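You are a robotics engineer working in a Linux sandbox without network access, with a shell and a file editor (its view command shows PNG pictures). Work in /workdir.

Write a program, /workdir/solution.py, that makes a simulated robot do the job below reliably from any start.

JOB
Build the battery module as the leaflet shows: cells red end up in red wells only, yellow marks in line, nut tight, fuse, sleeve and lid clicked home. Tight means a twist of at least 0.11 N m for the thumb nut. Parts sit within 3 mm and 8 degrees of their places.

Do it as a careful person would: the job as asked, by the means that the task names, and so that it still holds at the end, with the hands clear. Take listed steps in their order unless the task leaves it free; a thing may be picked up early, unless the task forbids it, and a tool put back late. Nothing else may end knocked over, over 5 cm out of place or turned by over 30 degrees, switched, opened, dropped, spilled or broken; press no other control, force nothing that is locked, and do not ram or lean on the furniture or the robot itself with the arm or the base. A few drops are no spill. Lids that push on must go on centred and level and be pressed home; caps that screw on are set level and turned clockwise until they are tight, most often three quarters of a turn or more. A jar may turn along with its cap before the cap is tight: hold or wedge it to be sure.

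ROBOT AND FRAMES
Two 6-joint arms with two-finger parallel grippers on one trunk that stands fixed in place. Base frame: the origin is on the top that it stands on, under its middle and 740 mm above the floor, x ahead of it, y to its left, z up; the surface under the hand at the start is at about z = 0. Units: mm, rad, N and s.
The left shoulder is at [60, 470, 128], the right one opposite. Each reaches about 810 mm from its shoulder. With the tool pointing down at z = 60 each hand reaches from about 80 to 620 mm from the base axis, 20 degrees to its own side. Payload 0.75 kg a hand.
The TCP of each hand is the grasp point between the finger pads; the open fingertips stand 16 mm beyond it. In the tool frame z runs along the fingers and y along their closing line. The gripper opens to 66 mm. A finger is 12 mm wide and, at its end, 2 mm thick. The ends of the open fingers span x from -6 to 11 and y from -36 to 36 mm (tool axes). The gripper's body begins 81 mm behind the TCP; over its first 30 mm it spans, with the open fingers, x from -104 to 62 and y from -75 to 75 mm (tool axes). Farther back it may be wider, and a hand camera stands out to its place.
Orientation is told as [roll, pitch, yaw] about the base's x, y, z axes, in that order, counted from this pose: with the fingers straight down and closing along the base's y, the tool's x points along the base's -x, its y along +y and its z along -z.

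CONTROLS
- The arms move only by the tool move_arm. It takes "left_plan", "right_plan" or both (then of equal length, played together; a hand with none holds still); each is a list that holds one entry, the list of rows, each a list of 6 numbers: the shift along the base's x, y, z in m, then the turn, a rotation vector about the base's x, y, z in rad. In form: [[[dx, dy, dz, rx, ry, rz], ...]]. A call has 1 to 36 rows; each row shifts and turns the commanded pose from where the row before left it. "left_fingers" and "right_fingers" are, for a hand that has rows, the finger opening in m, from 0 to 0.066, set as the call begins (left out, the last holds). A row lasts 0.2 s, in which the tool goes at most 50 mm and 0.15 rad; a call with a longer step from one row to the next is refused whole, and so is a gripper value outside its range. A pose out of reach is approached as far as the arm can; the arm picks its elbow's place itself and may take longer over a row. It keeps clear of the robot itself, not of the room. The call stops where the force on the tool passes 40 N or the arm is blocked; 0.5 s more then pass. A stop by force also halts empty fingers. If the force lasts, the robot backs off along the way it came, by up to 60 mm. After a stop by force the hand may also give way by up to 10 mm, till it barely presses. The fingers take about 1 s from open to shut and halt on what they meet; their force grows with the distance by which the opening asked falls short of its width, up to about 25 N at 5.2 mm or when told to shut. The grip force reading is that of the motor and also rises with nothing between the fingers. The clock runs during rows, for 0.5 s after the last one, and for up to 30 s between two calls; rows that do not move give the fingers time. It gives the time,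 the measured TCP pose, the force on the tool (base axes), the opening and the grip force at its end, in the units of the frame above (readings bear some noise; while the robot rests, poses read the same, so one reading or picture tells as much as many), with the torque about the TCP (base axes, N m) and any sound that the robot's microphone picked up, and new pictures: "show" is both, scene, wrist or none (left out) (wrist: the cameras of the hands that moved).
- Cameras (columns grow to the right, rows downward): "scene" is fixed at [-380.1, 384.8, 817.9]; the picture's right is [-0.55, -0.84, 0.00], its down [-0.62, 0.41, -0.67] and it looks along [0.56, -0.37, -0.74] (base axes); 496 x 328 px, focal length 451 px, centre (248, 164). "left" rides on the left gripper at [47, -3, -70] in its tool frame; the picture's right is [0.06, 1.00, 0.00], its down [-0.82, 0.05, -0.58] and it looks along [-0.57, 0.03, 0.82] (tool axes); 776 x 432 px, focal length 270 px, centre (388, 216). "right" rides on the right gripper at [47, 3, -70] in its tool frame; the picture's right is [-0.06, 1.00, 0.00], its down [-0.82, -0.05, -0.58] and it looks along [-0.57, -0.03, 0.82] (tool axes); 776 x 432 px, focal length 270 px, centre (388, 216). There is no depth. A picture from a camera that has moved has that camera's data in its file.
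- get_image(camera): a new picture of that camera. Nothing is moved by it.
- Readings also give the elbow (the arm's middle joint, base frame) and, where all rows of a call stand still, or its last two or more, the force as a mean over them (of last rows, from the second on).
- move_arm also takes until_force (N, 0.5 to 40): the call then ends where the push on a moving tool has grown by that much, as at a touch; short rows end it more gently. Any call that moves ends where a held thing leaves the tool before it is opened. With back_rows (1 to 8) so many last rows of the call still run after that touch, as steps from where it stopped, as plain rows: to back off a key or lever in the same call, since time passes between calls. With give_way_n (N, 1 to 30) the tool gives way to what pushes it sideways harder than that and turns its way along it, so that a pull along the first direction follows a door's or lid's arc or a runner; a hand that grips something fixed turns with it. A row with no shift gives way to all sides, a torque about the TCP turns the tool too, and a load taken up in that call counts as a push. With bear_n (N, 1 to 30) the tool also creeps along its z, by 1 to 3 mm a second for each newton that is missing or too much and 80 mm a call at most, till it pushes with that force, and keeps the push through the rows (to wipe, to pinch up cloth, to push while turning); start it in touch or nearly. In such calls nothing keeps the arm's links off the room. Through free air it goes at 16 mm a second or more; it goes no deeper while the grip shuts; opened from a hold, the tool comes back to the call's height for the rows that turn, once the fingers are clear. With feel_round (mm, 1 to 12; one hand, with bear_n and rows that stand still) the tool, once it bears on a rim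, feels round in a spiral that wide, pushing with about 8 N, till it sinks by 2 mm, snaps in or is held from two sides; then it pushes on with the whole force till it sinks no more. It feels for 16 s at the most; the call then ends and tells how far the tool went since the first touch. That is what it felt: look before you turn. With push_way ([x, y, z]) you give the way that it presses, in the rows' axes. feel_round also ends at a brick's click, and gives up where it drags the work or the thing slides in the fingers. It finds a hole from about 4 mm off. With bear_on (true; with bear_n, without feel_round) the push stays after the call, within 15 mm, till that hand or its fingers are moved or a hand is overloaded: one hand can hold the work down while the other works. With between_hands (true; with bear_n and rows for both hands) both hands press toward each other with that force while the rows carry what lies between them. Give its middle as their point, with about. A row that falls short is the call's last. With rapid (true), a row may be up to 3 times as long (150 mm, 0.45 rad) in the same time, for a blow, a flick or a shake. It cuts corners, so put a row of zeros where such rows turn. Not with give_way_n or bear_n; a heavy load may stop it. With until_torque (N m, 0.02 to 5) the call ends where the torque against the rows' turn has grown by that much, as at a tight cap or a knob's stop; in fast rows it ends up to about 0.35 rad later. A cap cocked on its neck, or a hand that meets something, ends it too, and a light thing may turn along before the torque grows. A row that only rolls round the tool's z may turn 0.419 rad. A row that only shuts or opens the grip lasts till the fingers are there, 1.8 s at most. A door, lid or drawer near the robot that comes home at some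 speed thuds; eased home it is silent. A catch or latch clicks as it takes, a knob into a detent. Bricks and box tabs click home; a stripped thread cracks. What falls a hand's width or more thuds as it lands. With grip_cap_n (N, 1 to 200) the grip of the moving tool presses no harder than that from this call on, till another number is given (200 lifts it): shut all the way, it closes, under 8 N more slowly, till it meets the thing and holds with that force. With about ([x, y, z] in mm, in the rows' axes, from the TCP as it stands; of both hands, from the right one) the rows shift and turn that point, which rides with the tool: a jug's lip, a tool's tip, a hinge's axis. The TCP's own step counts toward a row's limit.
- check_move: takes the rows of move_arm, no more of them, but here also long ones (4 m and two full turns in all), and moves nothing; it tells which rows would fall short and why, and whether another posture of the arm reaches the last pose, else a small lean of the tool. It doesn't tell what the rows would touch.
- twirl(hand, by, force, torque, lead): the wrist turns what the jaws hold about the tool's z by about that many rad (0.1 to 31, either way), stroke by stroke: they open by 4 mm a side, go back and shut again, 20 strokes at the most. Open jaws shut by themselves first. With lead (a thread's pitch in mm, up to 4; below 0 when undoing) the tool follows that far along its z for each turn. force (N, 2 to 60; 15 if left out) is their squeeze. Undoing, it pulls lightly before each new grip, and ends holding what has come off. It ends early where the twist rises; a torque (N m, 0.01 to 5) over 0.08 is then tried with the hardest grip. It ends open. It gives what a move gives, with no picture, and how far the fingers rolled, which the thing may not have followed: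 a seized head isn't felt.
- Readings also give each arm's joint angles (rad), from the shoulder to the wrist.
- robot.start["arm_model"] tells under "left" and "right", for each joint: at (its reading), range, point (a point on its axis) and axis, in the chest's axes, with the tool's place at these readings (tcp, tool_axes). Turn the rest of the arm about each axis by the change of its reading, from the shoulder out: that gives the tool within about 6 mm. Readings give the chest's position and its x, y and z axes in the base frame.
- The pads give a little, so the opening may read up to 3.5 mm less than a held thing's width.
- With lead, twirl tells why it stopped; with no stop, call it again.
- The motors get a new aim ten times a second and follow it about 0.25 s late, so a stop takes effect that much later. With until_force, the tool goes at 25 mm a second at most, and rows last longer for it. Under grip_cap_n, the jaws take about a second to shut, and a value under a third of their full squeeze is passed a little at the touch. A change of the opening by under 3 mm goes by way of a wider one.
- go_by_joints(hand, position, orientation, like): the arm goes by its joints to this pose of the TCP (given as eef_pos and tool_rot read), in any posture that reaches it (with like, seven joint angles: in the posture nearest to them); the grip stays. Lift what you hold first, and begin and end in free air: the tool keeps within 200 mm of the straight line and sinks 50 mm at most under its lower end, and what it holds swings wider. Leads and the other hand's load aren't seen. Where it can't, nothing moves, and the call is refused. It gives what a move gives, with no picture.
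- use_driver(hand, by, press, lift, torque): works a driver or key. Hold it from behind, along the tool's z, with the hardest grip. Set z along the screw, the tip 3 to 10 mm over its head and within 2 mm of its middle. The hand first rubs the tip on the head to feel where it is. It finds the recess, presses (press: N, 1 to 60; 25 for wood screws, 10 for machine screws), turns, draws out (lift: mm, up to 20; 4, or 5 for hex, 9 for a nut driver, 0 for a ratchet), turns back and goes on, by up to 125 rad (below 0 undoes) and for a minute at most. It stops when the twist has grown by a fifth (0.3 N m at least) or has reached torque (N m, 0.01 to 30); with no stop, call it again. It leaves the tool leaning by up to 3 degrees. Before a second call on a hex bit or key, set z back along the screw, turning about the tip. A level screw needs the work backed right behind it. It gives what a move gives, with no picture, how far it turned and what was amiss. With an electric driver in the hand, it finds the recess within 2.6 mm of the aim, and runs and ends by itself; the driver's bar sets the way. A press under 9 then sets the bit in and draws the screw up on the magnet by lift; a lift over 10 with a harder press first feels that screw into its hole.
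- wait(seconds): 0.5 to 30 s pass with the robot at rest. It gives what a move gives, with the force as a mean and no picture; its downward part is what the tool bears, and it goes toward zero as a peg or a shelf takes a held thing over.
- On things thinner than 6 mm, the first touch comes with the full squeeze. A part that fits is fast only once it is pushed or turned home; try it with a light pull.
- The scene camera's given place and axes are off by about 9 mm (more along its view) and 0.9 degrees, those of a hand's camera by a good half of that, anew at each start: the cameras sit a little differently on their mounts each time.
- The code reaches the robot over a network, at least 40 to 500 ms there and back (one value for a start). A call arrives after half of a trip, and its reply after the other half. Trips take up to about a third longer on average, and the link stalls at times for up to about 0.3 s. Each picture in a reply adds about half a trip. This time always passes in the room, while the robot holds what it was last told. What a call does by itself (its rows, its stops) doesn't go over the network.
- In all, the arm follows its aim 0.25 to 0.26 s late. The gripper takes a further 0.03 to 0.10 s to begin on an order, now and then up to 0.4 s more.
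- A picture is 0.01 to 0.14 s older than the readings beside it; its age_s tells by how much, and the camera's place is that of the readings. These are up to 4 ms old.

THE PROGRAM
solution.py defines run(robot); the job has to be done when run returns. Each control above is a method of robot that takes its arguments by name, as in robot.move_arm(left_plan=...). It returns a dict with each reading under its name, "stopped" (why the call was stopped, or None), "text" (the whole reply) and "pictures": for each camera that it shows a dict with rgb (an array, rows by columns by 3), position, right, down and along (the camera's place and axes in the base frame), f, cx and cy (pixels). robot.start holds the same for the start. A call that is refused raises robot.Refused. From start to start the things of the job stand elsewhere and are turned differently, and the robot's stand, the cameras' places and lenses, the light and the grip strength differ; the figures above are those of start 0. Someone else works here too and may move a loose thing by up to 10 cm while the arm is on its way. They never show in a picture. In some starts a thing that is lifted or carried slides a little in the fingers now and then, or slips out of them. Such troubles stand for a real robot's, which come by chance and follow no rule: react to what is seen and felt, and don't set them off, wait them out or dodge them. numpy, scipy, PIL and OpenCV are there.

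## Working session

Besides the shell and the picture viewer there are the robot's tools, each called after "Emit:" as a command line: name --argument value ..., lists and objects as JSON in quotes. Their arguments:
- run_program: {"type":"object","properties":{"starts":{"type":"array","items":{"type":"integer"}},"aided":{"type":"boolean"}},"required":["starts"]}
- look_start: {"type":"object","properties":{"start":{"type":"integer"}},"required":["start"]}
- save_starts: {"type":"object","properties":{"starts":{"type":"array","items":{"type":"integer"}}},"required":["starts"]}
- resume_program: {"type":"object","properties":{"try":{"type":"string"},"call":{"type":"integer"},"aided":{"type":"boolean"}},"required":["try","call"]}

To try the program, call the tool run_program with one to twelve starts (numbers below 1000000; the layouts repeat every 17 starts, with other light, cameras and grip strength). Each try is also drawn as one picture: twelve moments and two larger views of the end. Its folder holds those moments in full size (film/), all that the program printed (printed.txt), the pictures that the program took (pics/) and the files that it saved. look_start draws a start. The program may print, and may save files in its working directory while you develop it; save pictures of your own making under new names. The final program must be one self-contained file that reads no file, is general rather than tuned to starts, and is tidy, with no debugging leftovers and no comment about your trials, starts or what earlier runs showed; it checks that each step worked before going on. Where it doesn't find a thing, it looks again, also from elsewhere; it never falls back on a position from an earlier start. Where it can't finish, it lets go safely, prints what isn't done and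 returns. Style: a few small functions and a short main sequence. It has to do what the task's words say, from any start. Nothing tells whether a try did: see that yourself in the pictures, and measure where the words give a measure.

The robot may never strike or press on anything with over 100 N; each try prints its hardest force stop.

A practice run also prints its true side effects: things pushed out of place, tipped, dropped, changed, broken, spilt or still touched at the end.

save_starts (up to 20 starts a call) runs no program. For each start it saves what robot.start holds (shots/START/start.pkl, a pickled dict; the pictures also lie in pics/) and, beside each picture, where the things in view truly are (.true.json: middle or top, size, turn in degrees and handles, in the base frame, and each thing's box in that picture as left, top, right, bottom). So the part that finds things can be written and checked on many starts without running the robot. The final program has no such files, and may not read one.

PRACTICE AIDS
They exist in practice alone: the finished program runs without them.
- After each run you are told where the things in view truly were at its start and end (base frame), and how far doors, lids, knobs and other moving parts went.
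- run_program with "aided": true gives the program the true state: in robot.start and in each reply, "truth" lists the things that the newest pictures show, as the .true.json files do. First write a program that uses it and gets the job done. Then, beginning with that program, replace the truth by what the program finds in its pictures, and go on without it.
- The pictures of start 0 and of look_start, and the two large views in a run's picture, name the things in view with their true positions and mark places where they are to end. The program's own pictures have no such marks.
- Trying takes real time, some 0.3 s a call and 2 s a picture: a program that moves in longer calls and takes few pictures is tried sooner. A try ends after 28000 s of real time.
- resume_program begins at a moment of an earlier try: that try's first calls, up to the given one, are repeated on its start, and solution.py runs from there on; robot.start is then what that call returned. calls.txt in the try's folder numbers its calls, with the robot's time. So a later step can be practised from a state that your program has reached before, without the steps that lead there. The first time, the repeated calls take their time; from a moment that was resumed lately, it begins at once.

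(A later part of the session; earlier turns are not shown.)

```bash
cd /workdir && cat src/85_survey.py src/90_building.py dev/debug.py dev/build.sh
```

```text
# ---------------------------------------------------------------- looking round

def glance(arm, pose):
    """A picture from as near to the pose as the arm gets, on a way high above all things."""
    with contextlib.suppress(Trouble):
        arm.follow(arm.swing(arm.q, arm.joints_near(pose)), opening=66)
    return arm.look()


def sweep(arm, aside=0.0):
    """Pictures of the arm's half of the table."""
    stations = [(1.3, -1), (1.3, 1), (0.75, 1), (0.75, -1), (0.2, -1), (0.2, 1), (-0.35, 1), (-0.35, -1)]
    return [glance(arm, arm.shoulder @ turn_z((aside - way) * arm.side) @ shift(350, 0, 125) @ pointing(1.15 * turn, -0.1))
            for way, turn in stations]


def vantages(bench, arm, point):
    """Poses of many kinds, high above all things, from which the camera sees the point beside the fingers."""
    room, outward = Room(bench.fixed), heading(point - arm.shoulder[:3, 3])
    for yaw, lean in ((0, 0.75), (0.8, 0.55), (1.5, 0.3), (0, 0), (-1.5, 0.3), (-0.8, 0.55), (0, 0.35)):
        camera = pointing(outward + yaw, lean) @ arm.mount
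        way = camera[:3, :3] @ [0, -0.3, 1]
        eye = point + way * (205 + camera[2, 3] - point[2]) / way[2]
        pose = shift(*(eye - camera[:3, 3])) @ pointing(outward + yaw, lean)
        pose = arm.tool_at(arm.joints_near(pose))
        if pose[2, 3] > 180 and room.overlap(carry(pose, HAND_BODY), 3) < 0:
            yield pose


def learn_from(view, foot):
    """Calibrates the view's arm by the foot, if the view shows it."""
    view.locate()
    for guess in [foot] + [shift(*(point - foot[:3, 3])[:2]) @ foot for _, point in blobs([view], 'red', [45], 35, 1)]:
        fit = seek_shape([view], LANDMARK, guess, UNCALIBRATED, scatter(guess, FOOT_SCATTER))
        if fit.share > 0.55 and fit.count > 100:
            view.arm.note(view, fit)
            view.arm.calibrate(foot)
            return


def learn_fingers(view):
    view.locate()
    view.fingers, own = [], view.fingers
    fit = fit_shape([view], fingers(view.opening), view.tool, np.array([3, 3, 5, 10, 10, 30]), (), (24, 12, 6, 3, 2))
    view.fingers = own
    if fit.share > 0.6:
        view.arm.note(view, fit, of_fingers=True)
    return fit.share > 0.6


def find_bearings(bench):
    """Finds the foot and calibrates both arms by it; gives the pictures that it took for that."""
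    for aside in (0, 0.25, -0.25):
        sweeps = [sweep(arm, aside) for arm in bench.arms[::-1]][::-1]
        foot = find_foot(sweeps[0][:4] + sweeps[1][:4])
        if foot is not None:
            break
    else:
        raise Trouble('the foot is not to be seen')
    for arm, views in zip(bench.arms, sweeps):
        views += [glance(arm, pose) for pose in vantages(bench, arm, carry(foot, 30 * UP))]
        glance(arm, arm.home)
        for view in views[::-1]:
            learn_from(view, foot)
        any(learn_fingers(view) for view in views[7::-1])
        arm.calibrate(foot)
    left, right = (arm.stand[:3, 3] for arm in bench.arms)
    foot = inv(shift(*(left + right)[:2] / 2) @ turn_z(heading(left - right) - np.pi / 2) @ shift(-60)) @ foot
    for arm, views in zip(bench.arms, sweeps):
        arm.calibrate(foot)
        for view in views:
            view.locate()
    bench.jig, bench.built = foot, [Part(JIG, foot), Part(FOOT, foot)]
    return sweeps[0] + sweeps[1]


def survey(bench, views, lost=None):
    """Maps the table and finds all loose parts; the lost kind is sought in every posture."""
    bench.fixed, bench.table, bench.bare = chart(views)
    bench.loose = []
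    for kind in (SLEEVE, CELL, PLATE, BOARD, LID, NUT, PILLAR, FUSE):
        bench.loose += find_parts(bench, views, kind, kind is lost)
    for part in bench.loose:
        if part.kind is SLEEVE:
            turn_to_label(views, part)


def look_again(bench, lost, attempt):
    for arm in bench.arms:
        park(bench, arm)
    aside = 0.2 * np.sin(2 * attempt)
    survey(bench, sweep(bench.arms[0], aside) + sweep(bench.arms[1], aside), lost if attempt > 1 else None)


# ---------------------------------------------------------------- building

IN_VIEW = np.array([1.5, 1.5, 1, 6, 6, 8])
IN_MODULE = np.array([1, 1, 0.15, 2, 2, 20])
LET_GO = np.array([1.5, 1.5, 3, 20, 20, 60])
# offsets to try at a mouth: along x and y, and a turn
SEARCH = [(0, 0, 0)] * 2 + [(radius * np.cos(2.4 * k), radius * np.sin(2.4 * k), 0.025 * radius * np.sin(1.7 * k))
                            for k, radius in enumerate(np.linspace(0.5, 1.5, 10))]
NUT_TORQUE = 0.16


def sight_module(bench, view, host):
    """Moves the built parts to where this view shows the jig, and then finds the host on it."""
    jig = bench.built[0]
    before, jig.pose = jig.pose, bench.jig
    sight(bench, view, jig, IN_VIEW)
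    for part in bench.built[1:]:
        part.pose = jig.pose @ inv(before) @ part.pose
    sight(bench, view, host, IN_MODULE)


def watch(bench, arm):
    """Brings the arm's camera to where it sees the whole module from the side, with the sleeve's label."""
    cost, toward = effort(bench, bench.room(), arm, 66), heading((bench.jig - arm.shoulder)[:, 3])
    poses = [shift(*bench.jig[:2, 3]) @ turn_z(toward + aside * arm.side) @ shift(-distance, 0, 190) @ pointing(0, lean)
             for aside in (0.2, 0.4, 0, 0.6, -0.3) for distance in (215, 190) for lean in (0.95, 0.8)]
    travel(bench, arm, min(poses, key=lambda pose: cost(pose) + 5 * -pose[2, 2] + 3 * (pose[0, 2] < 0.1)), opening=66)


def take_aim(bench, arm, step, place, depth_error):
    """Looks at the held part and its place; gives the tool's point at which the part's lower end is there.

    A camera is least sure along its line of sight, so an error in height that a touch has shown is put right along it.
    """
    host, view = bench.host(step), (bench.other(arm) if step.kind is SLEEVE else arm).look()
    sight_load(bench, arm, view)
    sight_module(bench, view, host)
    lower_end = 70 * UP * (place[2, 2] < 0) if step.kind is CELL else 16 * UP * (place[2, 2] < 0)
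    seen = carry(arm.load.pose, lower_end)
    ray = seen - view.eye
    return arm.tool[:3, 3] + carry(host.pose @ place, lower_end) - seen + depth_error * ray / min(ray[2], -50)


def insert(bench, arm, step, place, stop):
    """Brings the held part into its place, down to stop mm above its seat; gives the tool's point at the seat."""
    host, level, depth_error, clicks = bench.host(step), step.entry, 0.0, arm.clicks
    wide = step.kind is SLEEVE
    travel(bench, arm, shift(z=level + 26 + 10 * wide) @ host.pose @ place @ inv(arm.held))
    if wide:
        watch(bench, bench.other(arm))
    take_aim(bench, arm, step, place, 0)
    for x, y, turn in SEARCH:
        offset = np.array([x, y, 0]) * (2 if wide else 1)
        arm.follow(arm.line(arm.tool, shift(z=level + 15) @ host.pose @ place @ turn_z(turn) @ inv(arm.held), 5))
        glide(arm, take_aim(bench, arm, step, place, depth_error) + offset + (level + 5) * UP, 4)
        seat = take_aim(bench, arm, step, place, depth_error) + offset
        glide(arm, seat + (level - 4) * UP, 2.5)
        if arm.tool[2, 3] - seat[2] < level - 2:
            glide(arm, seat + stop * UP, *((7, 0.5) if wide else (5, 0)), TOUCH + 4)
        level = arm.tool[2, 3] - seat[2]
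        say('   level', round(level, 1), 'offset', offset, 'miss', arm.tool[:2, 3] - seat[:2], 'error', round(depth_error, 1))
        if level < max(stop, 0) + 3.5 or arm.clicks > clicks:
            return seat
        if abs(level - step.entry) < 4.5 and not wide:
            depth_error, level = depth_error + level - step.entry, step.entry
    raise Trouble(f'the {step.kind.name} does not go in')


def tighten(arm):
    for _ in range(3):
        arm.read(arm.robot.twirl(hand=arm.hand, by=12, force=15, torque=NUT_TORQUE, lead=1))
        say(arm.reply['text'][:500], '...', arm.reply['text'][-400:])
        arm.look()
        say([t for t in LOG[-1]['truth'] or [] if t['name'] in ('thumb nut', 'control board')])
    arm.anchor()


def sits(bench, view, step, part):
    """Whether the view shows the part at its place."""
    sight_module(bench, view, bench.built[1])
    part.pose = seat = bench.host(step).pose @ step.place
    share = sight(bench, view, part, LET_GO)
    miss = np.abs(between(seat, part.pose))
    if share > 0.35 and (miss < [3, 3, 5, 0.08, 0.08, 0.13]).all():
        part.pose = nudge(seat, between(seat, part.pose) * [1, 1, 0, 0, 0, 1])
        return True
    return False


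def build_in(bench, plan):
    arm, part, step, clicks = plan.arm, plan.part, plan.step, plan.arm.clicks
    place = inv(bench.host(step).pose) @ plan.goal
    hand = carry(plan.goal @ inv(arm.held), hand_points(plan.grip.width + 6))
    drop = bench.room(part).overlap(hand, HAND_MARGINS) if step.kind is CELL else 0
    seat = insert(bench, arm, step, place, drop if drop > 0 else 10 if step.kind is NUT else -4)
    if step.clicks and arm.clicks == clicks:
        glide(arm, arm.tool[:3, 3] - 9 * UP, 4, 0.75, 26)
        if arm.clicks == clicks:
            raise Trouble(f'the {step.kind.name} does not click')
    if step.kind is NUT:
        glide(arm, seat, 2)
        tighten(arm)
    let_go(arm)
    there = sits(bench, (bench.other(arm) if step.kind is SLEEVE else arm).look(), step, part)
    bench.loose.remove(part)
    if not there:
        raise Trouble(f'the {step.kind.name} is not at its place')
    bench.built.append(part)


def carry_out(bench, plan):
    """Does what the plan says; if that fails, its tool poses are shunned from then on."""
    poses = [plan.part.pose @ plan.grip.pose, plan.goal @ plan.grip.pose]
    bench.failed += poses
    take_hold(bench, plan)
    lift(bench, plan.arm)
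    if plan.step:
        build_in(bench, plan)
    else:
        put_down(bench, plan.arm, plan.goal)
    del bench.failed[-2:]


def do_step(bench, step):
    count, last = len(bench.built), None
    for attempt in range(9):
        try:
            free_hands(bench)
            if sum(part.kind is step.kind for part in bench.loose) < bench.wanted(step.kind):
                look_again(bench, step.kind, attempt)
            carry_out(bench, choose(bench, step))
        except Trouble as trouble:
            last = trouble
        if len(bench.built) > count:
            return
    raise last or Trouble(f'the {step.kind.name} cannot be brought to its place')


def run(robot):
    bench = Bench(robot)
    try:
        survey(bench, find_bearings(bench))
        for step in STEPS:
            do_step(bench, step)
    except Trouble as trouble:
        left = [step.kind.name for step in STEPS[max(len(bench.built) - 2, 0):]]
        print(f'Not built in: {", ".join(left)} ({trouble}).')
    for arm in bench.arms:
        with contextlib.suppress(Trouble):
            free_hands(bench)
            park(bench, arm)

# ======== debug hooks
import pickle, time, traceback, sys
np.set_printoptions(suppress=True, precision=1, linewidth=170)
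LOG = []; TAG = ['cal']; TRUTH = {}; STATES = []; BENCH = []
NAMES = {'battery cell': CELL, 'link plate': PLATE, 'contact pillar': PILLAR, 'control board': BOARD, 'thumb nut': NUT, 'pink fuse': FUSE, 'module sleeve': SLEEVE, 'module lid': LID}
def look_logged(self):
    reply = self.listen(self.robot.get_image(camera=self.hand))
    p = reply['pictures'][self.hand]
    self.q = inverse(inv(self.shoulder) @ camera_pose(p) @ inv(self.given_mount))
    view = View(self, p); view.number = len(LOG)
    if reply.get('heard'): say('  look heard', reply['heard'])
    LOG.append(dict(f=p['f'], mount=self.given_mount, tag=TAG[0], hand=self.hand, q=self.q, opening=self.opening, errors=self.errors.copy(), png=cv2.imencode('.png', p['rgb'])[1], truth=reply.get('truth'), fits=[], call=CALLS[0],
                    parts=[(p.kind.name, p.pose) for p in BENCH[0].built + BENCH[0].loose]))
    return view
Arm.look = look_logged
NOTES = open('notes.txt', 'w', buffering=1)
def say(*a): print(*a, file=NOTES)
_fit = seek_shape; _read = Arm.read; CALLS = [0]
def short(T): return np.r_[T[:3, 3], np.degrees(Rotation.from_matrix(T[:3, :3]).as_euler('xyz'))]
def caller(skip=('send', 'push', 'follow', 'read_logged', 'steer', 'fit_logged', 'sight', 'sight_load')):
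    f = sys._getframe(1)
    while f.f_code.co_name in skip: f = f.f_back
    return f.f_code.co_name
def read_logged(self, reply):
    _read(self, reply); h = self.hand
    if not hasattr(self, 'stand'): return
    extra = {k: v for k, v in reply.items() if not k.startswith(('left_', 'right_', 'chest', 'left joints', 'right joints')) and k not in ('clock', 'text', 'pictures', 'truth', 'arm_model', 'stops so far') and v}
    say(f"  {CALLS[0]} {h[0]} {caller():10}", short(self.tool @ pointing(0)), 'F', np.array(reply[h + '_wrist_force']), 'w', self.opening, extra or '')
def fit_logged(views, shape, guess, *a, **k):
    f = _fit(views, shape, guess, *a, **k); name = next((k[:-6] for k, v in globals().items() if v is shape), 'other')
    if shape is not LANDMARK:
        LOG[views[0].number]['fits'].append((name, guess, f.pose, f.share))
        say(f"    v{views[0].number} fit {name} {f.share:.2f} n{f.count}", short(f.pose), 'd', between(guess, f.pose) / MILLI)
    return f
Arm.read = read_logged; seek_shape = fit_logged
class Enough(Exception): pass
class Counted:
    def __init__(self, robot): self._r = robot
    def __getattr__(self, k):
        v = getattr(self._r, k)
        if k in ('start', 'Refused'): return v
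        def call(**kw):
            CALLS[0] += 1
            if CALLS[0] > BUDGET[0]: raise Enough()
            return v(**kw)
        return call
BUDGET = [1100]
def trouble_init(self, text): Exception.__init__(self, text); say('TROUBLE', CALLS[0], str(text)[:110])
Trouble.__init__ = trouble_init
_survey, _choose, _do_step, _run, _bench = survey, choose, do_step, run, Bench.__init__
def bench_init(self, robot): BENCH.append(self); _bench(self, robot)
Bench.__init__ = bench_init
def survey(bench, views, lost=None):
    t = time.time(); _survey(bench, views, lost)
    say('SURVEY', f'v{views[0].number}..{len(LOG) - 1}', round(time.time() - t), 's', ' '.join(f"{p.kind.name.split()[-1][:3]}({p.middle[0]:.0f},{p.middle[1]:.0f},{p.middle[2]:.0f}" + (f"/{np.degrees(np.arccos(np.clip(p.pose[2, 2], -1, 1))):.0f}" if p.pose[2, 2] < .99 else '') + ')' for p in bench.loose))
def choose(bench, step):
    STATES.append(dict(call=CALLS[0], step=len(bench.built) - 2, jig=bench.jig, failed=list(bench.failed), fixed=cv2.imencode('.png', np.uint16(bench.fixed))[1], bare=cv2.imencode('.png', bench.bare)[1], loose=[(p.kind.name, p.pose) for p in bench.loose], built=[(p.kind.name, p.pose) for p in bench.built]))
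    t = time.time(); p = _choose(bench, step)
    say('PLAN', CALLS[0], f'{p.cost:.1f} {time.time() - t:.0f}s', p.arm.hand, p.part.kind.name, 'build' if p.step else 'RELAY', *(short(X @ p.grip.pose @ pointing(0)).round() for X in (p.part.pose, p.goal)))
    return p
def do_step(bench, step):
    TAG[0] = str(len(bench.built) - 2); say('== step', TAG[0], step.kind.name, CALLS[0]); BUDGET[0] = min(CALLS[0] + STEP_BUDGET, TOTAL_BUDGET); _do_step(bench, step)
    say('truth', [(t['centre'], t['yaw'], t['tilt'], t['foot_top_z']) for t in LOG[-1]['truth'] or [] if NAMES.get(t['name']) is step.kind and norm(np.array(t['centre'][:2]) - bench.built[-1].pose[:2, 3]) < 14])
STEP_BUDGET, TOTAL_BUDGET = 220, 1100
def run(robot):
    try: _run(Counted(robot))
    except Enough: print('call budget spent in step', TAG[0])
    except Exception: traceback.print_exc(file=sys.stdout)
    pickle.dump(dict(views=LOG, states=STATES, errors={a.hand: a.errors for a in BENCH[0].arms}), open('log.pkl', 'wb'))
#!/bin/bash
# build.sh [extra files...] : solution.py = src/* + extras ; dev/sol.py = src/* only
cd /workdir; cat src/*.py > dev/sol.py; cat src/*.py "$@" > solution.py; python -c "import ast;ast.parse(open('solution.py').read())" && wc -l solution.py
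```

```bash
cd /workdir && dev/build.sh dev/debug.py && cat dev/notes.sh
```

```text
1526 solution.py
#!/bin/bash
# notes.sh RUN FROM_PATTERN [lines] [keep]
awk "/$2/,0" /workdir/runs/$1/notes.txt | sed 's/  */ /g' | cut -c1-${W:-150} | awk -v K=${4:-2} '{ if ($3==last && $1 ~ /^[0-9]+$/ && $0 !~ /heard|stopped/) {g[n++]=$0} else { if(n>K) print "   ...(" n-K ")"; for(i=(n>K?n-K:0);i<n;i++)print g[i]; n=0; print}; last=$3 }' | head -n ${3:-60}
```

Emit:
run_program --starts '[0,3,5,7,10,12]' --aided true

```text
start 0: the program ran to its end; ended at 1344 s after 640 calls; force stops 0; side effects: none; picture: runs/021_start0/film.png
truly, at the start (base frame, mm): battery cell middle [82.0, 242.0, 35.0], turned -32.0 degrees; battery cell middle [245.0, 208.0, 43.0], turned -58.0 degrees; battery cell middle [263.0, 278.0, 43.0], turned -58.0 degrees; battery cell middle [272.0, 166.0, 43.0], turned -58.0 degrees; battery cell middle [316.0, 193.0, 43.0], turned -58.0 degrees; battery cell middle [105.0, 27.0, 35.0], turned -120.0 degrees; battery cell middle [289.0, 236.0, 43.0], turned -58.0 degrees; link plate middle [76.0, -181.0, 25.0], turned 12.0 degrees; contact pillar middle [181.0, -215.0, 8.0], turned 57.0 degrees; contact pillar middle [343.0, 54.0, 8.0], turned 147.0 degrees; control board middle [304.0, -422.0, 8.0], turned -164.0 degrees; pink fuse middle [443.0, -184.0, 12.0], turned -112.0 degrees; module sleeve middle [329.0, -214.0, 68.0], turned -82.0 degrees; module lid middle [388.0, -405.0, 8.0], turned 49.0 degrees; module foot middle [231.0, -50.0, 31.0], turned -90.0 degrees; cell board middle [281.0, 201.0, 11.0], turned -58.0 degrees
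truly, at the end (base frame, mm): battery cell middle [214.0, -37.0, 60.0], turned -39.0 degrees; battery cell middle [235.0, -25.0, 60.0], turned -74.0 degrees; battery cell middle [213.0, -62.0, 60.0], turned -82.0 degrees; link plate middle [234.0, -51.0, 110.0], turned -91.0 degrees; contact pillar middle [255.0, -51.0, 107.0], turned -141.0 degrees; contact pillar middle [212.0, -51.0, 107.0], turned 121.0 degrees; control board middle [306.0, -431.0, 8.0], turned -166.0 degrees; pink fuse middle [443.0, -184.0, 12.0], turned -112.0 degrees; module sleeve middle [329.0, -214.0, 68.0], turned -82.0 degrees; module lid middle [480.0, -254.0, 8.0], turned 30.0 degrees; parts board middle [210.0, -345.0, 8.0], turned -90.0 degrees; ring binder middle [610.0, -650.0, 159.0], turned -88.0 degrees; pencil middle [643.0, -494.0, 89.0], turned -29.0 degrees; pen middle [646.0, -525.0, 75.0], turned 29.0 degrees; marker pen middle [673.0, -493.0, 72.0], turned 17.0 degrees; pen middle [669.0, -538.0, 75.0], turned 91.0 degrees
Not built in: control board, thumb nut, fuse, sleeve, lid (no control board can be taken).

start 3: the program ran to its end; ended at 766 s after 391 calls; force stops 0; side effects: mod cell is still touched; picture: runs/021_start3/film.png
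truly, at the start (base frame, mm): battery cell middle [60.0, 288.0, 35.0], turned 179.0 degrees; battery cell middle [247.0, 250.0, 43.0], turned -77.0 degrees; battery cell middle [287.0, 311.0, 43.0], turned -77.0 degrees; battery cell middle [258.0, 202.0, 43.0], turned -77.0 degrees; battery cell middle [309.0, 213.0, 43.0], turned -77.0 degrees; battery cell middle [146.0, -65.0, 35.0], turned -111.0 degrees; battery cell middle [298.0, 262.0, 43.0], turned -77.0 degrees; link plate middle [28.0, 137.0, 25.0], turned 65.0 degrees; control board middle [205.0, -362.0, 16.0], turned 2.0 degrees; thumb nut middle [440.0, -373.0, 10.0], turned 86.0 degrees; pink fuse middle [153.0, 29.0, 12.0], turned -116.0 degrees; module sleeve middle [429.0, -134.0, 68.0], turned 166.0 degrees; module lid middle [416.0, -249.0, 8.0], turned -89.0 degrees; ring binder middle [610.0, -600.0, 159.0], turned -88.0 degrees; pencil middle [643.0, -444.0, 89.0], turned -29.0 degrees; pen middle [646.0, -475.0, 75.0], turned 29.0 degrees
truly, at the end (base frame, mm): battery cell middle [235.0, -24.0, 60.0], turned -178.0 degrees; battery cell middle [214.0, 12.0, 60.0], turned -66.0 degrees; battery cell middle [286.0, 312.0, 43.0], turned -77.0 degrees; battery cell middle [235.0, 0.0, 60.0], turned -102.0 degrees; battery cell middle [235.0, -23.0, 130.0], turned 150.0 degrees; battery cell middle [256.0, 13.0, 60.0], turned -157.0 degrees; battery cell middle [297.0, 263.0, 43.0], turned -77.0 degrees; link plate middle [28.0, 137.0, 25.0], turned 65.0 degrees; control board middle [205.0, -362.0, 16.0], turned 2.0 degrees; thumb nut middle [440.0, -373.0, 10.0], turned 86.0 degrees; pink fuse middle [153.0, 29.0, 12.0], turned -116.0 degrees; module sleeve middle [429.0, -134.0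, 68.0], turned 166.0 degrees; module lid middle [416.0, -249.0, 8.0], turned -89.0 degrees; module foot middle [231.0, 0.0, 30.0], turned -90.0 degrees; parts board middle [224.0, -264.0, 8.0], turned -89.0 degrees; cell board middle [278.0, 233.0, 11.0], turned -77.0 degrees
call budget spent in step 3

start 5: the program ran to its end; ended at 976 s after 546 calls; force stops 1, the hardest at 40 N; side effects: mod sleeve is still touched; picture: runs/021_start5/film.png
truly, at the start (base frame, mm): battery cell middle [216.0, 130.0, 35.0], turned -114.0 degrees; battery cell middle [295.0, 60.0, 43.0], turned -86.0 degrees; battery cell middle [344.0, 114.0, 43.0], turned -86.0 degrees; battery cell middle [72.0, -85.0, 35.0], turned -143.0 degrees; battery cell middle [351.0, 14.0, 43.0], turned -86.0 degrees; battery cell middle [71.0, -221.0, 35.0], turned -19.0 degrees; battery cell middle [347.0, 64.0, 43.0], turned -86.0 degrees; link plate middle [161.0, -285.0, 25.0], turned 83.0 degrees; contact pillar middle [424.0, -153.0, 8.0], turned 123.0 degrees; contact pillar middle [332.0, -167.0, 8.0], turned 138.0 degrees; control board middle [443.0, -425.0, 18.0], turned -110.0 degrees; thumb nut middle [192.0, -589.0, 10.0], turned -119.0 degrees; pink fuse middle [375.0, -129.0, 12.0], turned -150.0 degrees; module sleeve middle [376.0, -316.0, 68.0], turned -97.0 degrees; module lid middle [493.0, -441.0, 8.0], turned 84.0 degrees; cell board middle [323.0, 37.0, 11.0], turned -86.0 degrees
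truly, at the end (base frame, mm): battery cell middle [214.0, -162.0, 60.0], turned -108.0 degrees; link plate middle [237.0, -150.0, 110.0], turned -90.0 degrees; control board middle [237.0, -150.0, 122.0], turned -91.0 degrees; thumb nut middle [237.0, -150.0, 138.0], turned -20.0 degrees; pink fuse middle [237.0, -176.0, 135.0], turned 88.0 degrees; module sleeve middle [110.0, 13.0, 199.0], turned -24.0 degrees; module lid middle [494.0, -441.0, 8.0], turned 84.0 degrees; cell board middle [321.0, 35.0, 11.0], turned -86.0 degrees; module foot middle [231.0, -150.0, 31.0], turned -90.0 degrees
Not built in: sleeve, lid (right hand out of reach, approached as far as the arm can).

start 7: the program ran to its end; ended at 1382 s after 725 calls; force stops 0; side effects: none; picture: runs/021_start7/film.png
truly, at the start (base frame, mm): battery cell middle [194.0, 124.0, 35.0], turned 136.0 degrees; battery cell middle [336.0, 191.0, 43.0], turned -106.0 degrees; battery cell middle [400.0, 224.0, 43.0], turned -106.0 degrees; battery cell middle [322.0, 143.0, 43.0], turned -106.0 degrees; battery cell middle [372.0, 128.0, 43.0], turned -106.0 degrees; battery cell middle [228.0, 14.0, 35.0], turned -131.0 degrees; battery cell middle [386.0, 176.0, 43.0], turned -106.0 degrees; link plate middle [47.0, -123.0, 25.0], turned 21.0 degrees; contact pillar middle [141.0, -50.0, 8.0], turned 127.0 degrees; contact pillar middle [392.0, -238.0, 8.0], turned -38.0 degrees; control board middle [308.0, -549.0, 8.0], turned 168.0 degrees; thumb nut middle [176.0, -114.0, 10.0], turned -39.0 degrees; pink fuse middle [218.0, -465.0, 20.0], turned -174.0 degrees; module sleeve middle [305.0, -240.0, 68.0], turned 77.0 degrees; module lid middle [455.0, -425.0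, 8.0], turned -150.0 degrees; module foot middle [281.0, -100.0, 31.0], turned -90.0 degrees
truly, at the end (base frame, mm): battery cell middle [307.0, -87.0, 60.0], turned 87.0 degrees; battery cell middle [264.0, -87.0, 60.0], turned -117.0 degrees; battery cell middle [307.0, -111.0, 60.0], turned -170.0 degrees; battery cell middle [286.0, -124.0, 60.0], turned -104.0 degrees; battery cell middle [264.0, -112.0, 60.0], turned -155.0 degrees; battery cell middle [286.0, -100.0, 60.0], turned -131.0 degrees; battery cell middle [285.0, -75.0, 60.0], turned -138.0 degrees; link plate middle [212.0, -63.0, 30.0], turned 121.0 degrees; control board middle [210.0, -63.0, 42.0], turned 123.0 degrees; thumb nut middle [208.0, -62.0, 58.0], turned -77.0 degrees; pink fuse middle [194.0, -41.0, 52.0], turned 124.0 degrees; module sleeve middle [218.0, -244.0, 68.0], turned 83.0 degrees; module lid middle [455.0, -425.0, 8.0], turned -150.0 degrees; parts board middle [246.0, -430.0, 8.0], turned -82.0 degrees; cell board middle [350.0, 164.0, 11.0], turned -107.0 degrees; leaflet middle [582.0, 111.0, 133.0], turned -90.0 degrees
call budget spent in step 12

start 10: the program ran to its end; ended at 1170 s after 713 calls; force stops 8, the hardest at 66 N; side effects: mod binder is still touched; picture: runs/021_start10/film.png
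truly, at the start (base frame, mm): battery cell middle [125.0, 329.0, 35.0], turned -26.0 degrees; battery cell middle [298.0, 241.0, 43.0], turned -64.0 degrees; battery cell middle [322.0, 309.0, 43.0], turned -64.0 degrees; battery cell middle [320.0, 196.0, 43.0], turned -64.0 degrees; battery cell middle [367.0, 219.0, 43.0], turned -64.0 degrees; battery cell middle [225.0, -107.0, 35.0], turned 64.0 degrees; battery cell middle [344.0, 264.0, 43.0], turned -64.0 degrees; link plate middle [116.0, 160.0, 25.0], turned -26.0 degrees; control board middle [306.0, -202.0, 15.0], turned -165.0 degrees; thumb nut middle [328.0, -118.0, 10.0], turned 17.0 degrees; pink fuse middle [122.0, -344.0, 12.0], turned 6.0 degrees; module sleeve middle [441.0, -51.0, 68.0], turned -150.0 degrees; module lid middle [368.0, -363.0, 8.0], turned -166.0 degrees; module foot middle [281.0, 0.0, 31.0], turned -90.0 degrees; cell board middle [332.0, 230.0, 11.0], turned -64.0 degrees; parts board middle [245.0, -242.0, 8.0], turned -91.0 degrees
truly, at the end (base frame, mm): battery cell middle [285.0, -25.0, 60.0], turned 112.0 degrees; battery cell middle [264.0, -12.0, 60.0], turned -84.0 degrees; link plate middle [285.0, -1.0, 110.0], turned -91.0 degrees; control board middle [284.0, -1.0, 123.0], turned -91.0 degrees; thumb nut middle [285.0, -1.0, 139.0], turned 59.0 degrees; pink fuse middle [122.0, -344.0, 12.0], turned 6.0 degrees; module sleeve middle [441.0, -51.0, 68.0], turned -150.0 degrees; module lid middle [368.0, -363.0, 8.0], turned -166.0 degrees; ring binder middle [707.0, -588.0, 159.0], turned -90.0 degrees; pencil middle [693.0, -444.0, 89.0], turned -29.0 degrees; pen pot middle [720.0, -460.0, 49.0], turned -90.0 degrees
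Not built in: thumb nut, fuse, sleeve, lid (stopped in row 10 (right hand): the force on the tool passed its limit at 66 N (the readings are from after the stop); the commanded pose is now the measured one).

start 12: the program ran to its end; ended at 1968 s after 924 calls; force stops 0; side effects: none; picture: runs/021_start12/film.png
truly, at the start (base frame, mm): battery cell middle [90.0, 172.0, 35.0], turned 30.0 degrees; battery cell middle [261.0, 236.0, 43.0], turned -86.0 degrees; battery cell middle [309.0, 289.0, 43.0], turned -86.0 degrees; battery cell middle [264.0, 186.0, 43.0], turned -86.0 degrees; battery cell middle [316.0, 189.0, 43.0], turned -86.0 degrees; battery cell middle [182.0, 37.0, 35.0], turned -109.0 degrees; battery cell middle [312.0, 239.0, 43.0], turned -86.0 degrees; link plate middle [143.0, -220.0, 25.0], turned 71.0 degrees; contact pillar middle [475.0, -173.0, 8.0], turned 43.0 degrees; contact pillar middle [301.0, -146.0, 8.0], turned 146.0 degrees; control board middle [453.0, -367.0, 18.0], turned 66.0 degrees; thumb nut middle [372.0, -494.0, 10.0], turned -107.0 degrees; module sleeve middle [384.0, -196.0, 68.0], turned 8.0 degrees; module lid middle [402.0, -361.0, 8.0], turned -98.0 degrees; module foot middle [281.0, -50.0, 31.0], turned -90.0 degrees; cell board middle [288.0, 212.0, 11.0], turned -86.0 degrees
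truly, at the end (base frame, mm): battery cell middle [286.0, -74.0, 60.0], turned 9.0 degrees; battery cell middle [264.0, -37.0, 60.0], turned -96.0 degrees; battery cell middle [307.0, -61.0, 60.0], turned -124.0 degrees; battery cell middle [306.0, -37.0, 60.0], turned 180.0 degrees; battery cell middle [264.0, -62.0, 60.0], turned -105.0 degrees; battery cell middle [285.0, -50.0, 60.0], turned -116.0 degrees; battery cell middle [285.0, -25.0, 60.0], turned -145.0 degrees; link plate middle [297.0, -217.0, 25.0], turned 29.0 degrees; control board middle [297.0, -218.0, 38.0], turned 29.0 degrees; thumb nut middle [297.0, -217.0, 53.0], turned -142.0 degrees; pink fuse middle [320.0, -205.0, 50.0], turned -151.0 degrees; module sleeve middle [96.0, -176.0, 68.0], turned 53.0 degrees; module lid middle [206.0, -176.0, 8.0], turned 60.0 degrees; parts board middle [260.0, -345.0, 8.0], turned -90.0 degrees; module foot middle [281.0, -50.0, 31.0], turned -89.0 degrees; leaflet middle [603.0, 99.0, 133.0], turned -94.0 degrees
call budget spent in step 12
```

```bash
cd /workdir; for s in 0 3 5; do echo "--- $s"; grep -E "^(==|TROUBLE|PLAN|SURVEY|truth|   level)" runs/021_start$s/notes.txt | sed 's/  */ /g' | cut -c1-170 | tail -n 48; done
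```

```text
--- 0
truth [([235.0, -75.0, 60.0], 65.0, 0, [25.0, 95.0])]
== step 4 cell 203
PLAN 203 7.4 4s left cell build [265. 282. 83. 0. 0. -41.] [241. -22. 95. 0. -0. -59.]
 level 17.2 offset [0 0 0] miss [-0. 0.5] error 0.0
truth [([236.0, -26.0, 60.0], -75.0, 180, [25.0, 95.0])]
== step 5 cell 229
PLAN 229 8.5 3s left cell build [317. 200. 79. -0. -15. -53.] [220. -58. 95. 0. -15. -74.]
 level 19.7 offset [0 0 0] miss [-0.3 0. ] error 0.0
truth [([214.0, -63.0, 60.0], -82.0, 180, [25.0, 95.0])]
== step 6 cell 258
PLAN 258 8.5 2s left cell build [290. 242. 79. -0. -15. -52.] [262. -56. 95. 0. -15. -74.]
 level 17.3 offset [0 0 0] miss [-0.8 0.1] error 0.0
truth [([257.0, -63.0, 60.0], -83.0, 180, [25.0, 95.0])]
== step 7 link plate 286
PLAN 286 0.5 0s right link plate build [ 85. -182. 36. 0. -0. 103.] [242. -47. 119. 0. -0. 3.]
TROUBLE 289 the link plate is not where it was
SURVEY v81..96 13 s sle(340,-210,66) pla(-4,-157,17) boa(319,-418,4) lid(403,-399,2) nut(132,-332,14) pil(348,59,11) pil(192,-214,11) fus(452,-178,11)
PLAN 322 1.0 0s right link plate build [ -4. -158. 39. -1. 0. -145.] [ 242. -47. 119. -0. 0. -177.]
TROUBLE 325 the link plate is not where it was
SURVEY v98..113 10 s sle(340,-210,66) pla(5,-167,13) boa(319,-418,4) lid(403,-400,2) nut(132,-331,14) pil(192,-214,10) pil(347,59,13) fus(453,-177,9)
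PLAN 359 1.6 0s right link plate build [ 5. -167. 35. -1. -0. 68.] [242. -47. 119. 0. -0. 3.]
 level 1.0 offset [0 0 0] miss [0.2 0.2] error 0.0
truth [([235.0, -51.0, 110.0], -90.0, 0, [85.0, 135.0])]
== step 8 pillar 390
PLAN 390 1.1 0s right pillar build [346. 57. 25. -0. -15. 57.] [217. -50. 118. -0. -15. 31.]
 level 0.6 offset [0 0 0] miss [0.1 1.6] error 0.0
truth [([213.0, -50.0, 107.0], 122.0, 0, [99.0, 115.0])]
== step 9 pillar 424
PLAN 424 1.9 0s right pillar build [ 189. -214. 22. 0. -15. 4.] [265. -49. 119. -0. -15. 151.]
 level -0.4 offset [0 0 0] miss [1.4 0.5] error 0.0
truth [([255.0, -51.0, 107.0], -141.0, 0, [99.0, 115.0])]
== step 10 control board 458
PLAN 458 2.4 0s right control board build [ 320. -418. 14. 4. 3. 17.] [242. -49. 132. -0. -0. 91.]
TROUBLE 467 the control board is not in the fingers
PLAN 467 1.4 1s right lid RELAY [ 403. -400. 15. 2. -1. 51.] [ 490. -246. 22. 0. 0. 30.]
TROUBLE 491 no control board can be taken
SURVEY v141..156 55 s sle(340,-210,66) boa(314,-405,7/115) lid(491,-246,4) nut(132,-332,14) fus(453,-177,9)
TROUBLE 524 no control board can be taken
SURVEY v157..172 47 s sle(340,-210,66) boa(320,-421,4) lid(491,-251,12) nut(132,-331,14) fus(453,-177,8)
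PLAN 556 4.0 0s right control board build [ 320. -422. 14. 2. 1. 17.] [242. -49. 132. -0. -0. 91.]
TROUBLE 564 the control board is not in the fingers
TROUBLE 564 no control board can be taken
SURVEY v175..190 46 s sle(340,-210,66) boa(321,-427,2) lid(491,-246,4) nut(132,-332,14) fus(453,-177,8)
TROUBLE 598 no control board can be taken
SURVEY v191..206 41 s sle(340,-210,66) boa(321,-427,4) lid(491,-246,4) nut(132,-332,14) fus(452,-178,10)
PLAN 630 9.3 1s right control board build [ 322. -427. 14. 2. 1. 15.] [242. -49. 132. -0. -0. 91.]
TROUBLE 639 the control board is not in the fingers
TROUBLE 639 no control board can be taken
--- 3
SURVEY v8..29 64 s sle(431,-133,70) cel(288,314,45/180) cel(247,253,43) cel(311,217,43/180) cel(260,205,42) cel(148,-64,37) cel(60,289,34) cel(299,266,43/180) pla(28,138,
== step 0 cell 60
PLAN 60 0.2 1s left cell build [260. 205. 77. 0. 0. -48.] [237. 2. 95. 0. -0. -75.]
 level 0.2 offset [0 0 0] miss [-0.3 -0. ] error 0.0
truth [([234.0, 1.0, 60.0], -103.0, 0, [25.0, 95.0])]
== step 1 cell 95
PLAN 95 0.3 1s right cell build [148. -64. 72. -0. 0. 76.] [257. 16. 95. -0. 0. 30.]
 level 0.6 offset [0 0 0] miss [1.1 0.2] error 0.0
truth [([256.0, 13.0, 60.0], -158.0, 0, [25.0, 95.0])]
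== step 2 cell 134
PLAN 134 0.3 1s left cell build [247. 253. 78. 0. -0. -55.] [214. 13. 95. -0. 0. -45.]
 level 0.1 offset [0 0 0] miss [ 0. -0.7] error 0.0
truth [([214.0, 12.0, 60.0], -66.0, 0, [25.0, 95.0])]
== step 3 cell 171
PLAN 171 1.2 1s left cell build [ 60. 290. 69. 0. -1. -92.] [236. -22. 95. 0. -0. -89.]
 level -0.2 offset [0 0 0] miss [-0. -0.7] error 0.0
TROUBLE 208 the cell is not at its place
SURVEY v58..73 13 s sle(431,-133,69) cel(310,217,43/180) cel(287,314,42/180) cel(299,266,46/180) pla(32,133,19) boa(208,-361,18/18) lid(418,-247,10) nut(443,-371,14) pil(
PLAN 241 12.4 15s left cell RELAY [ 305. 212. 74. 0. 60. -134.] [163. 126. 18. 0. -30. 0.]
SURVEY v78..93 14 s sle(431,-133,69) cel(298,266,46/180) cel(287,316,45/180) cel(196,125,12/90) cel(184,126,29/90) pla(29,138,13) boa(208,-361,18/18) lid(418,-247,10) nut
PLAN 298 6.4 7s left cell RELAY [229. 125. 18. -0. 45. 0.] [225. -95. 68. 0. -45. -15.]
PLAN 327 0.2 1s right cell build [231. -98. 67. -1. 1. 60.] [236. -22. 95. -0. 0. 76.]
TROUBLE 339 the hand has met something
PLAN 353 0.3 1s right cell build [162. -93. 71. -0. -1. 75.] [236. -22. 95. -0. 0. 106.]
 level 52.5 offset [0 0 0] miss [0.2 5.4] error 0.0
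 level 53.1 offset [0 0 0] miss [-3.1 -2.4] error 0.0
 level 52.4 offset [0.5 0. 0. ] miss [0.5 0.6] error 0.0
 level 52.8 offset [-0.5 0.4 0. ] miss [ 0.1 -0. ] error 0.0
--- 5
truth [([235.0, -125.0, 60.0], -85.0, 180, [25.0, 95.0])]
== step 5 cell 220
PLAN 220 9.1 3s right cell build [354. 64. 79. 0. -15. 67.] [ 219. -164. 95. -0. -15. 45.]
 level 16.0 offset [0 0 0] miss [-0. 0.5] error 0.0
truth [([214.0, -162.0, 60.0], -108.0, 180, [25.0, 95.0])]
== step 6 cell 246
PLAN 246 11.6 2s right cell build [349. 112. 77. 0. -30. 59.] [ 267. -164. 94. 0. -30. 150.]
 level 15.6 offset [0 0 0] miss [0. 0.4] error 0.0
truth [([256.0, -162.0, 60.0], 5.0, 180, [25.0, 95.0])]
== step 7 link plate 275
PLAN 275 1.6 0s right link plate build [ 167. -286. 34. -0. -0. 173.] [ 243. -151. 118. -0. -0. -0.]
 level 1.1 offset [0 0 0] miss [0.2 0.7] error 0.0
truth [([234.0, -150.0, 110.0], -90.0, 0, [85.0, 135.0])]
== step 8 pillar 306
PLAN 306 1.6 0s right pillar build [ 341. -169. 20. -0. -15. 118.] [ 217. -151. 120. -0. -15. 30.]
 level 0.5 offset [0 0 0] miss [0.6 2.1] error 0.0
truth [([213.0, -149.0, 107.0], 52.0, 0, [99.0, 115.0])]
== step 9 pillar 339
PLAN 339 7.3 2s right pillar build [ 428. -150. 20. 0. 30. 149.] [ 268. -152. 119. -0. 30. -16.]
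 level 1.0 offset [0 0 0] miss [-0.2 0.8] error 0.0
truth [([257.0, -149.0, 107.0], -41.0, 0, [99.0, 115.0])]
== step 10 control board 373
PLAN 373 6.4 0s right control board build [ 446. -425. 27. 22. 1. -110.] [ 244. -150. 133. 0. -0. -91.]
 level 0.7 offset [0 0 0] miss [0. 0.8] error 0.0
truth [([234.0, -151.0, 122.0], -92.0, 0, [115.0, 130.0])]
== step 11 thumb nut 404
PLAN 404 1.7 0s right thumb nut build [ 198. -589. 28. -0. 0. -44.] [ 242. -150. 150. 0. 0. 58.]
 level 8.4 offset [0 0 0] miss [-0.1 -0.2] error 0.0
truth [([234.0, -150.0, 138.0], -22.0, 0, [128.0, 148.0])]
== step 12 fuse 440
PLAN 440 3.5 0s right fuse build [ 383. -128. 27. 0. -0. -150.] [ 240. -178. 152. -0. 0. 88.]
 level -1.5 offset [0 0 0] miss [1. 0.2] error 0.0
truth [([232.0, -175.0, 135.0], 88.0, 7, [122.0, 148.0])]
== step 13 sleeve 474
PLAN 474 0.3 0s right sleeve build [ 402. -355. 131. 0. -0. 26.] [ 262. -186. 157. 0. -0. 29.]
 level 3.7 offset [0 0 0] miss [1.7 0.6] error 0.0
 level 2.2 offset [0 0 0] miss [-0.1 0.6] error 0.0
TROUBLE 526 the sleeve does not click
TROUBLE 528 right hand out of reach, approached as far as the arm can
TROUBLE 530 right hand out of reach, approached as far as the arm can
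TROUBLE 532 right hand out of reach, approached as far as the arm can
TROUBLE 534 right hand out of reach, approached as far as the arm can
TROUBLE 536 right hand out of reach, approached as far as the arm can
TROUBLE 538 right hand out of reach, approached as far as the arm can
TROUBLE 540 right hand out of reach, approached as far as the arm can
TROUBLE 542 right hand out of reach, approached as far as the arm can
TROUBLE 544 right hand out of reach, approached as far as the arm can
TROUBLE 546 right hand out of reach, approached as far as the arm can
```

```bash
cd /workdir && for s in 7 10 12; do echo "--- $s"; grep -E "^(==|TROUBLE|PLAN|SURVEY|truth|   level)" runs/021_start$s/notes.txt | sed 's/  */ /g' | cut -c1-150 | awk '/step 11/{p=1} p || /TROUBLE/' | head -n 30; done; W=330 dev/notes.sh 021_start5 "== step 11" 75 1 | tail -n 42
```

```text
--- 7
== step 11 thumb nut 470
PLAN 470 0.4 0s right thumb nut build [ 177. -113. 25. -0. -0. 148.] [ 286. -102. 149. -0. 0. 61.]
 level 8.1 offset [0 0 0] miss [0.1 0.4] error 0.0
truth [([286.0, -100.0, 139.0], 71.0, 0, [128.0, 149.0])]
== step 12 fuse 505
PLAN 505 2.1 0s right fuse build [ 222. -464. 35. 0. 0. 6.] [ 287. -128. 152. -0. -0. 91.]
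 level 0.1 offset [0 0 0] miss [0.7 0.4] error 0.0
TROUBLE 538 the fuse is not at its place
SURVEY v125..140 14 s sle(308,-239,68) lid(459,-423,7) fus(341,-116,0/90)
PLAN 571 0.1 20s right sleeve RELAY [ 279. -209. 132. 0. -0. 45.] [ 186. -217. 131. 0. -0. 60.]
TROUBLE 593 no fuse can be taken
SURVEY v145..160 82 s sle(220,-243,69) lid(459,-423,8) fus(288,-122,137)
PLAN 626 1.3 0s right fuse build [ 288. -122. 153. 0. -0. -96.] [ 288. -127. 152. 0. 0. -90.]
 level -3.6 offset [0 0 0] miss [0.3 0.2] error 0.0
TROUBLE 658 the fuse does not click
PLAN 670 1.5 0s right fuse build [ 362. -192. 56. 1. -0. -0.] [ 288. -127. 152. 0. -0. 90.]
 level -4.7 offset [0 0 0] miss [ 0.4 -0.8] error 0.0
TROUBLE 703 the fuse does not click
PLAN 715 4.7 0s right fuse build [196. -33. 62. 0. -1. 31.] [ 288. -127. 152. 0. -0. 0.]
TROUBLE 717 the fuse is not where it was
--- 10
TROUBLE 190 stopped in row 9 (left hand): the held thing left the tool; the commanded pose is now the measured one
TROUBLE 233 stopped in row 9 (left hand): the held thing left the tool; the commanded pose is now the measured one
== step 11 thumb nut 639
PLAN 639 2.4 0s right thumb nut build [ 325. -117. 28. 0. 0. -104.] [285. -1. 150. -0. -0. 61.]
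 level 8.1 offset [0 0 0] miss [0.4 0.9] error 0.0
TROUBLE 672 the thumb nut is not at its place
SURVEY v177..192 8 s sle(439,-50,68) lid(365,-363,10) nut(682,-468,15/74) fus(120,-343,14)
PLAN 705 6.9 1s right thumb nut RELAY [ 674. -462. 24. -1. -44. -32.] [180. -30. 24. 0. 30. 135.]
TROUBLE 706 stopped in row 9 (right hand): the force on the tool passed its limit at 41 N (the readings are from after the
PLAN 706 7.1 1s right thumb nut RELAY [ 674. -462. 24. 1. 44. 148.] [180. -30. 24. 0. -30. -45.]
TROUBLE 707 stopped in row 10 (right hand): the force on the tool passed its limit at 40 N (the readings are from after th
PLAN 707 7.4 1s right thumb nut RELAY [ 674. -462. 24. -1. -44. -32.] [ 421. -181. 24. 0. 30. -30.]
TROUBLE 708 stopped in row 4 (right hand): the force on the tool passed its limit at 47 N (the readings are from after the
PLAN 708 7.5 1s right thumb nut RELAY [ 674. -462. 24. 1. 44. 148.] [179. -37. 24. 0. -30. 30.]
TROUBLE 709 stopped in row 11 (right hand): the force on the tool passed its limit at 40 N (the readings are from after th
PLAN 709 8.0 1s right thumb nut RELAY [ 675. -460. 23. 38. 35. 180.] [ 421. -181. 24. 0. -30. 150.]
TROUBLE 710 stopped in row 11 (right hand): the force on the tool passed its limit at 40 N (the readings are from after th
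PLAN 710 8.1 1s right thumb nut RELAY [ 675. -460. 23. -38. -35. -0.] [ 351. -171. 24. 0. 30. -30.]
TROUBLE 711 stopped in row 5 (right hand): the force on the tool passed its limit at 49 N (the readings are from after the
PLAN 711 8.4 1s right thumb nut RELAY [ 675. -460. 23. 38. 35. 180.] [ 419. -183. 24. 0. -30. 120.]
TROUBLE 712 stopped in row 12 (right hand): the force on the tool passed its limit at 40 N (the readings are from after th
PLAN 712 8.4 1s right thumb nut RELAY [ 673. -467. 25. 31. -24. -56.] [ 420. -185. 22. 0. 45. -60.]
TROUBLE 713 stopped in row 10 (right hand): the force on the tool passed its limit at 66 N (the readings are from after th
--- 12
TROUBLE 541 the control board is not in the fingers
TROUBLE 544 the control board is not where it was
== step 11 thumb nut 669
PLAN 669 0.1 0s right thumb nut build [ 374. -493. 22. 0. -0. -3.] [287. -47. 150. 0. -0. 62.]
 level 8.0 offset [0 0 0] miss [-0.2 -0.5] error 0.0
truth [([286.0, -51.0, 138.0], 98.0, 0, [128.0, 148.0])]
== step 12 fuse 704
PLAN 704 2.7 0s right fuse build [ 163. -310. 29. -0. 0. -15.] [287. -74. 152. 0. -0. 91.]
 level -3.1 offset [0 0 0] miss [0.3 0.1] error 0.0
TROUBLE 732 the fuse is not at its place
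SURVEY v212..227 13 s sle(387,-195,68) lid(209,-174,8)
TROUBLE 765 no fuse can be taken
SURVEY v228..243 119 s sle(387,-194,67) lid(209,-173,10) fus(728,-549,99/90)
TROUBLE 797 no fuse can be taken
SURVEY v244..259 97 s sle(387,-194,68) lid(209,-173,10) fus(288,-72,138/169)
PLAN 829 0.0 14s right sleeve RELAY [ 361. -162. 132. 0. -0. 39.] [ 56. -170. 131. 0. -0. 90.]
TROUBLE 850 no fuse can be taken
SURVEY v264..279 110 s sle(98,-173,67) lid(209,-174,10) fus(288,-72,138)
PLAN 883 3.5 0s right fuse build [288. -72. 154. 1. 0. -88.] [288. -77. 152. -0. 0. -89.]
 level -3.3 offset [0 0 0] miss [ 0.2 -0. ] error 0.0
TROUBLE 915 the fuse does not click
 430 r glide [ 241.3 -151.2 155.5 0.4 0.7 58.6] F [ 2.3 2.2 12.3] w 23.1 
 431 r tighten [ 241.6 -150.7 151.8 -1.1 -1.1 -115.6] F [0.9 1.9 2.6] w 65.9 {'fingers rolled': 4.852, 'strokes': 4}
clock: 657.0
left_eef_pos: [300.1, 451.3, 255.4]
left_tool_rot: [-0.021, -0.3, 0.009]
left_wrist_force: [0.0, -0.1, -0.9]
left_mean force: [-0.03, -0.09, -0.05]
left_ft_torque: [0.01, 0.0, -0.05]
left_gripper_width: 65.9
left_gripper_force: 0.1
left_joint angles: [0.084, -0.586, 0.0, 2.039, -0.007, 1.389, 0.089]
left_elbow: [-56.1, 479.9, 410.9]
right_eef_pos: [234.1, -156.9, 153.0]
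right_tool_rot: [-0.056, -0.044, -2.037]
right_wrist_force: [0.9, 1.9, 2.6]
right_mean force: [0.53, 2.21, 2.55]
r ... .6]
right_mean force: [0.53, 2.21, 2.55]
right_ft_torque: [-0.07, -0.03, 0.07]
right_gripper_width: 65.9
right_gripper_force: 0.1
right_joint angles: [1.033, 0.056, 0.0, 1.758, 0.054, 1.375, 3.06]
right_elbow: [99.1, -404.2, 424.0]
chest position: [-0.0, 0.0, 128.0]
chest axes: [[1.0, 0.0, 0.0], [0.0, 1.0, 0.0], [0.0, 0.0, 1.0]]
stops so far: 1, the hardest at 40 N
fingers rolled: 4.852
strokes: 4
[{'name': 'control board', 'centre': [234.0, -150.0, 122.0], 'size': [74.0, 55.0, 15.0], 'yaw': -93.0, 'tilt': 0, 'foot_top_z': [115.0, 130.0]}, {'name': 'thumb nut', 'centre': [234.0, -150.0, 138.0], 'size': [25.0, 25.0, 20.0], 'yaw': 68.0, 'tilt': 0, 'foot_top_z': [128.0, 148.0]}]
 433 r tighten [ 244.1 -153. 139.7 -1.7 -1.4 -116.4] F [-0.7 0.5 1.3] w 65.7 {'fingers rolled': 0.052, 'strokes': 3}
clock: 730.9
left_eef_pos: [300.1, 451.3, 255.4]
left_tool_rot: [-0.021, -0.3, 0.009]
left_wrist_force: [-0.2, -0.1, -0.8]
left_mean force: [0.04, -0.07, 0.21]
left_ft_torque: [0.0, 0.01, 0.03]
left_gripper_width: 65.9
left_gripper_force: 0.1
left_joint angles: [0.084, -0.586, 0.0, 2.039, -0.007, 1.389, 0.089]
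left_elbow: [-56.1, 479.9, 410.9]
right_eef_pos: [236.6, -159.1, 141.1]
right_tool_rot: [-0.066, -0.049, -2.053]
```

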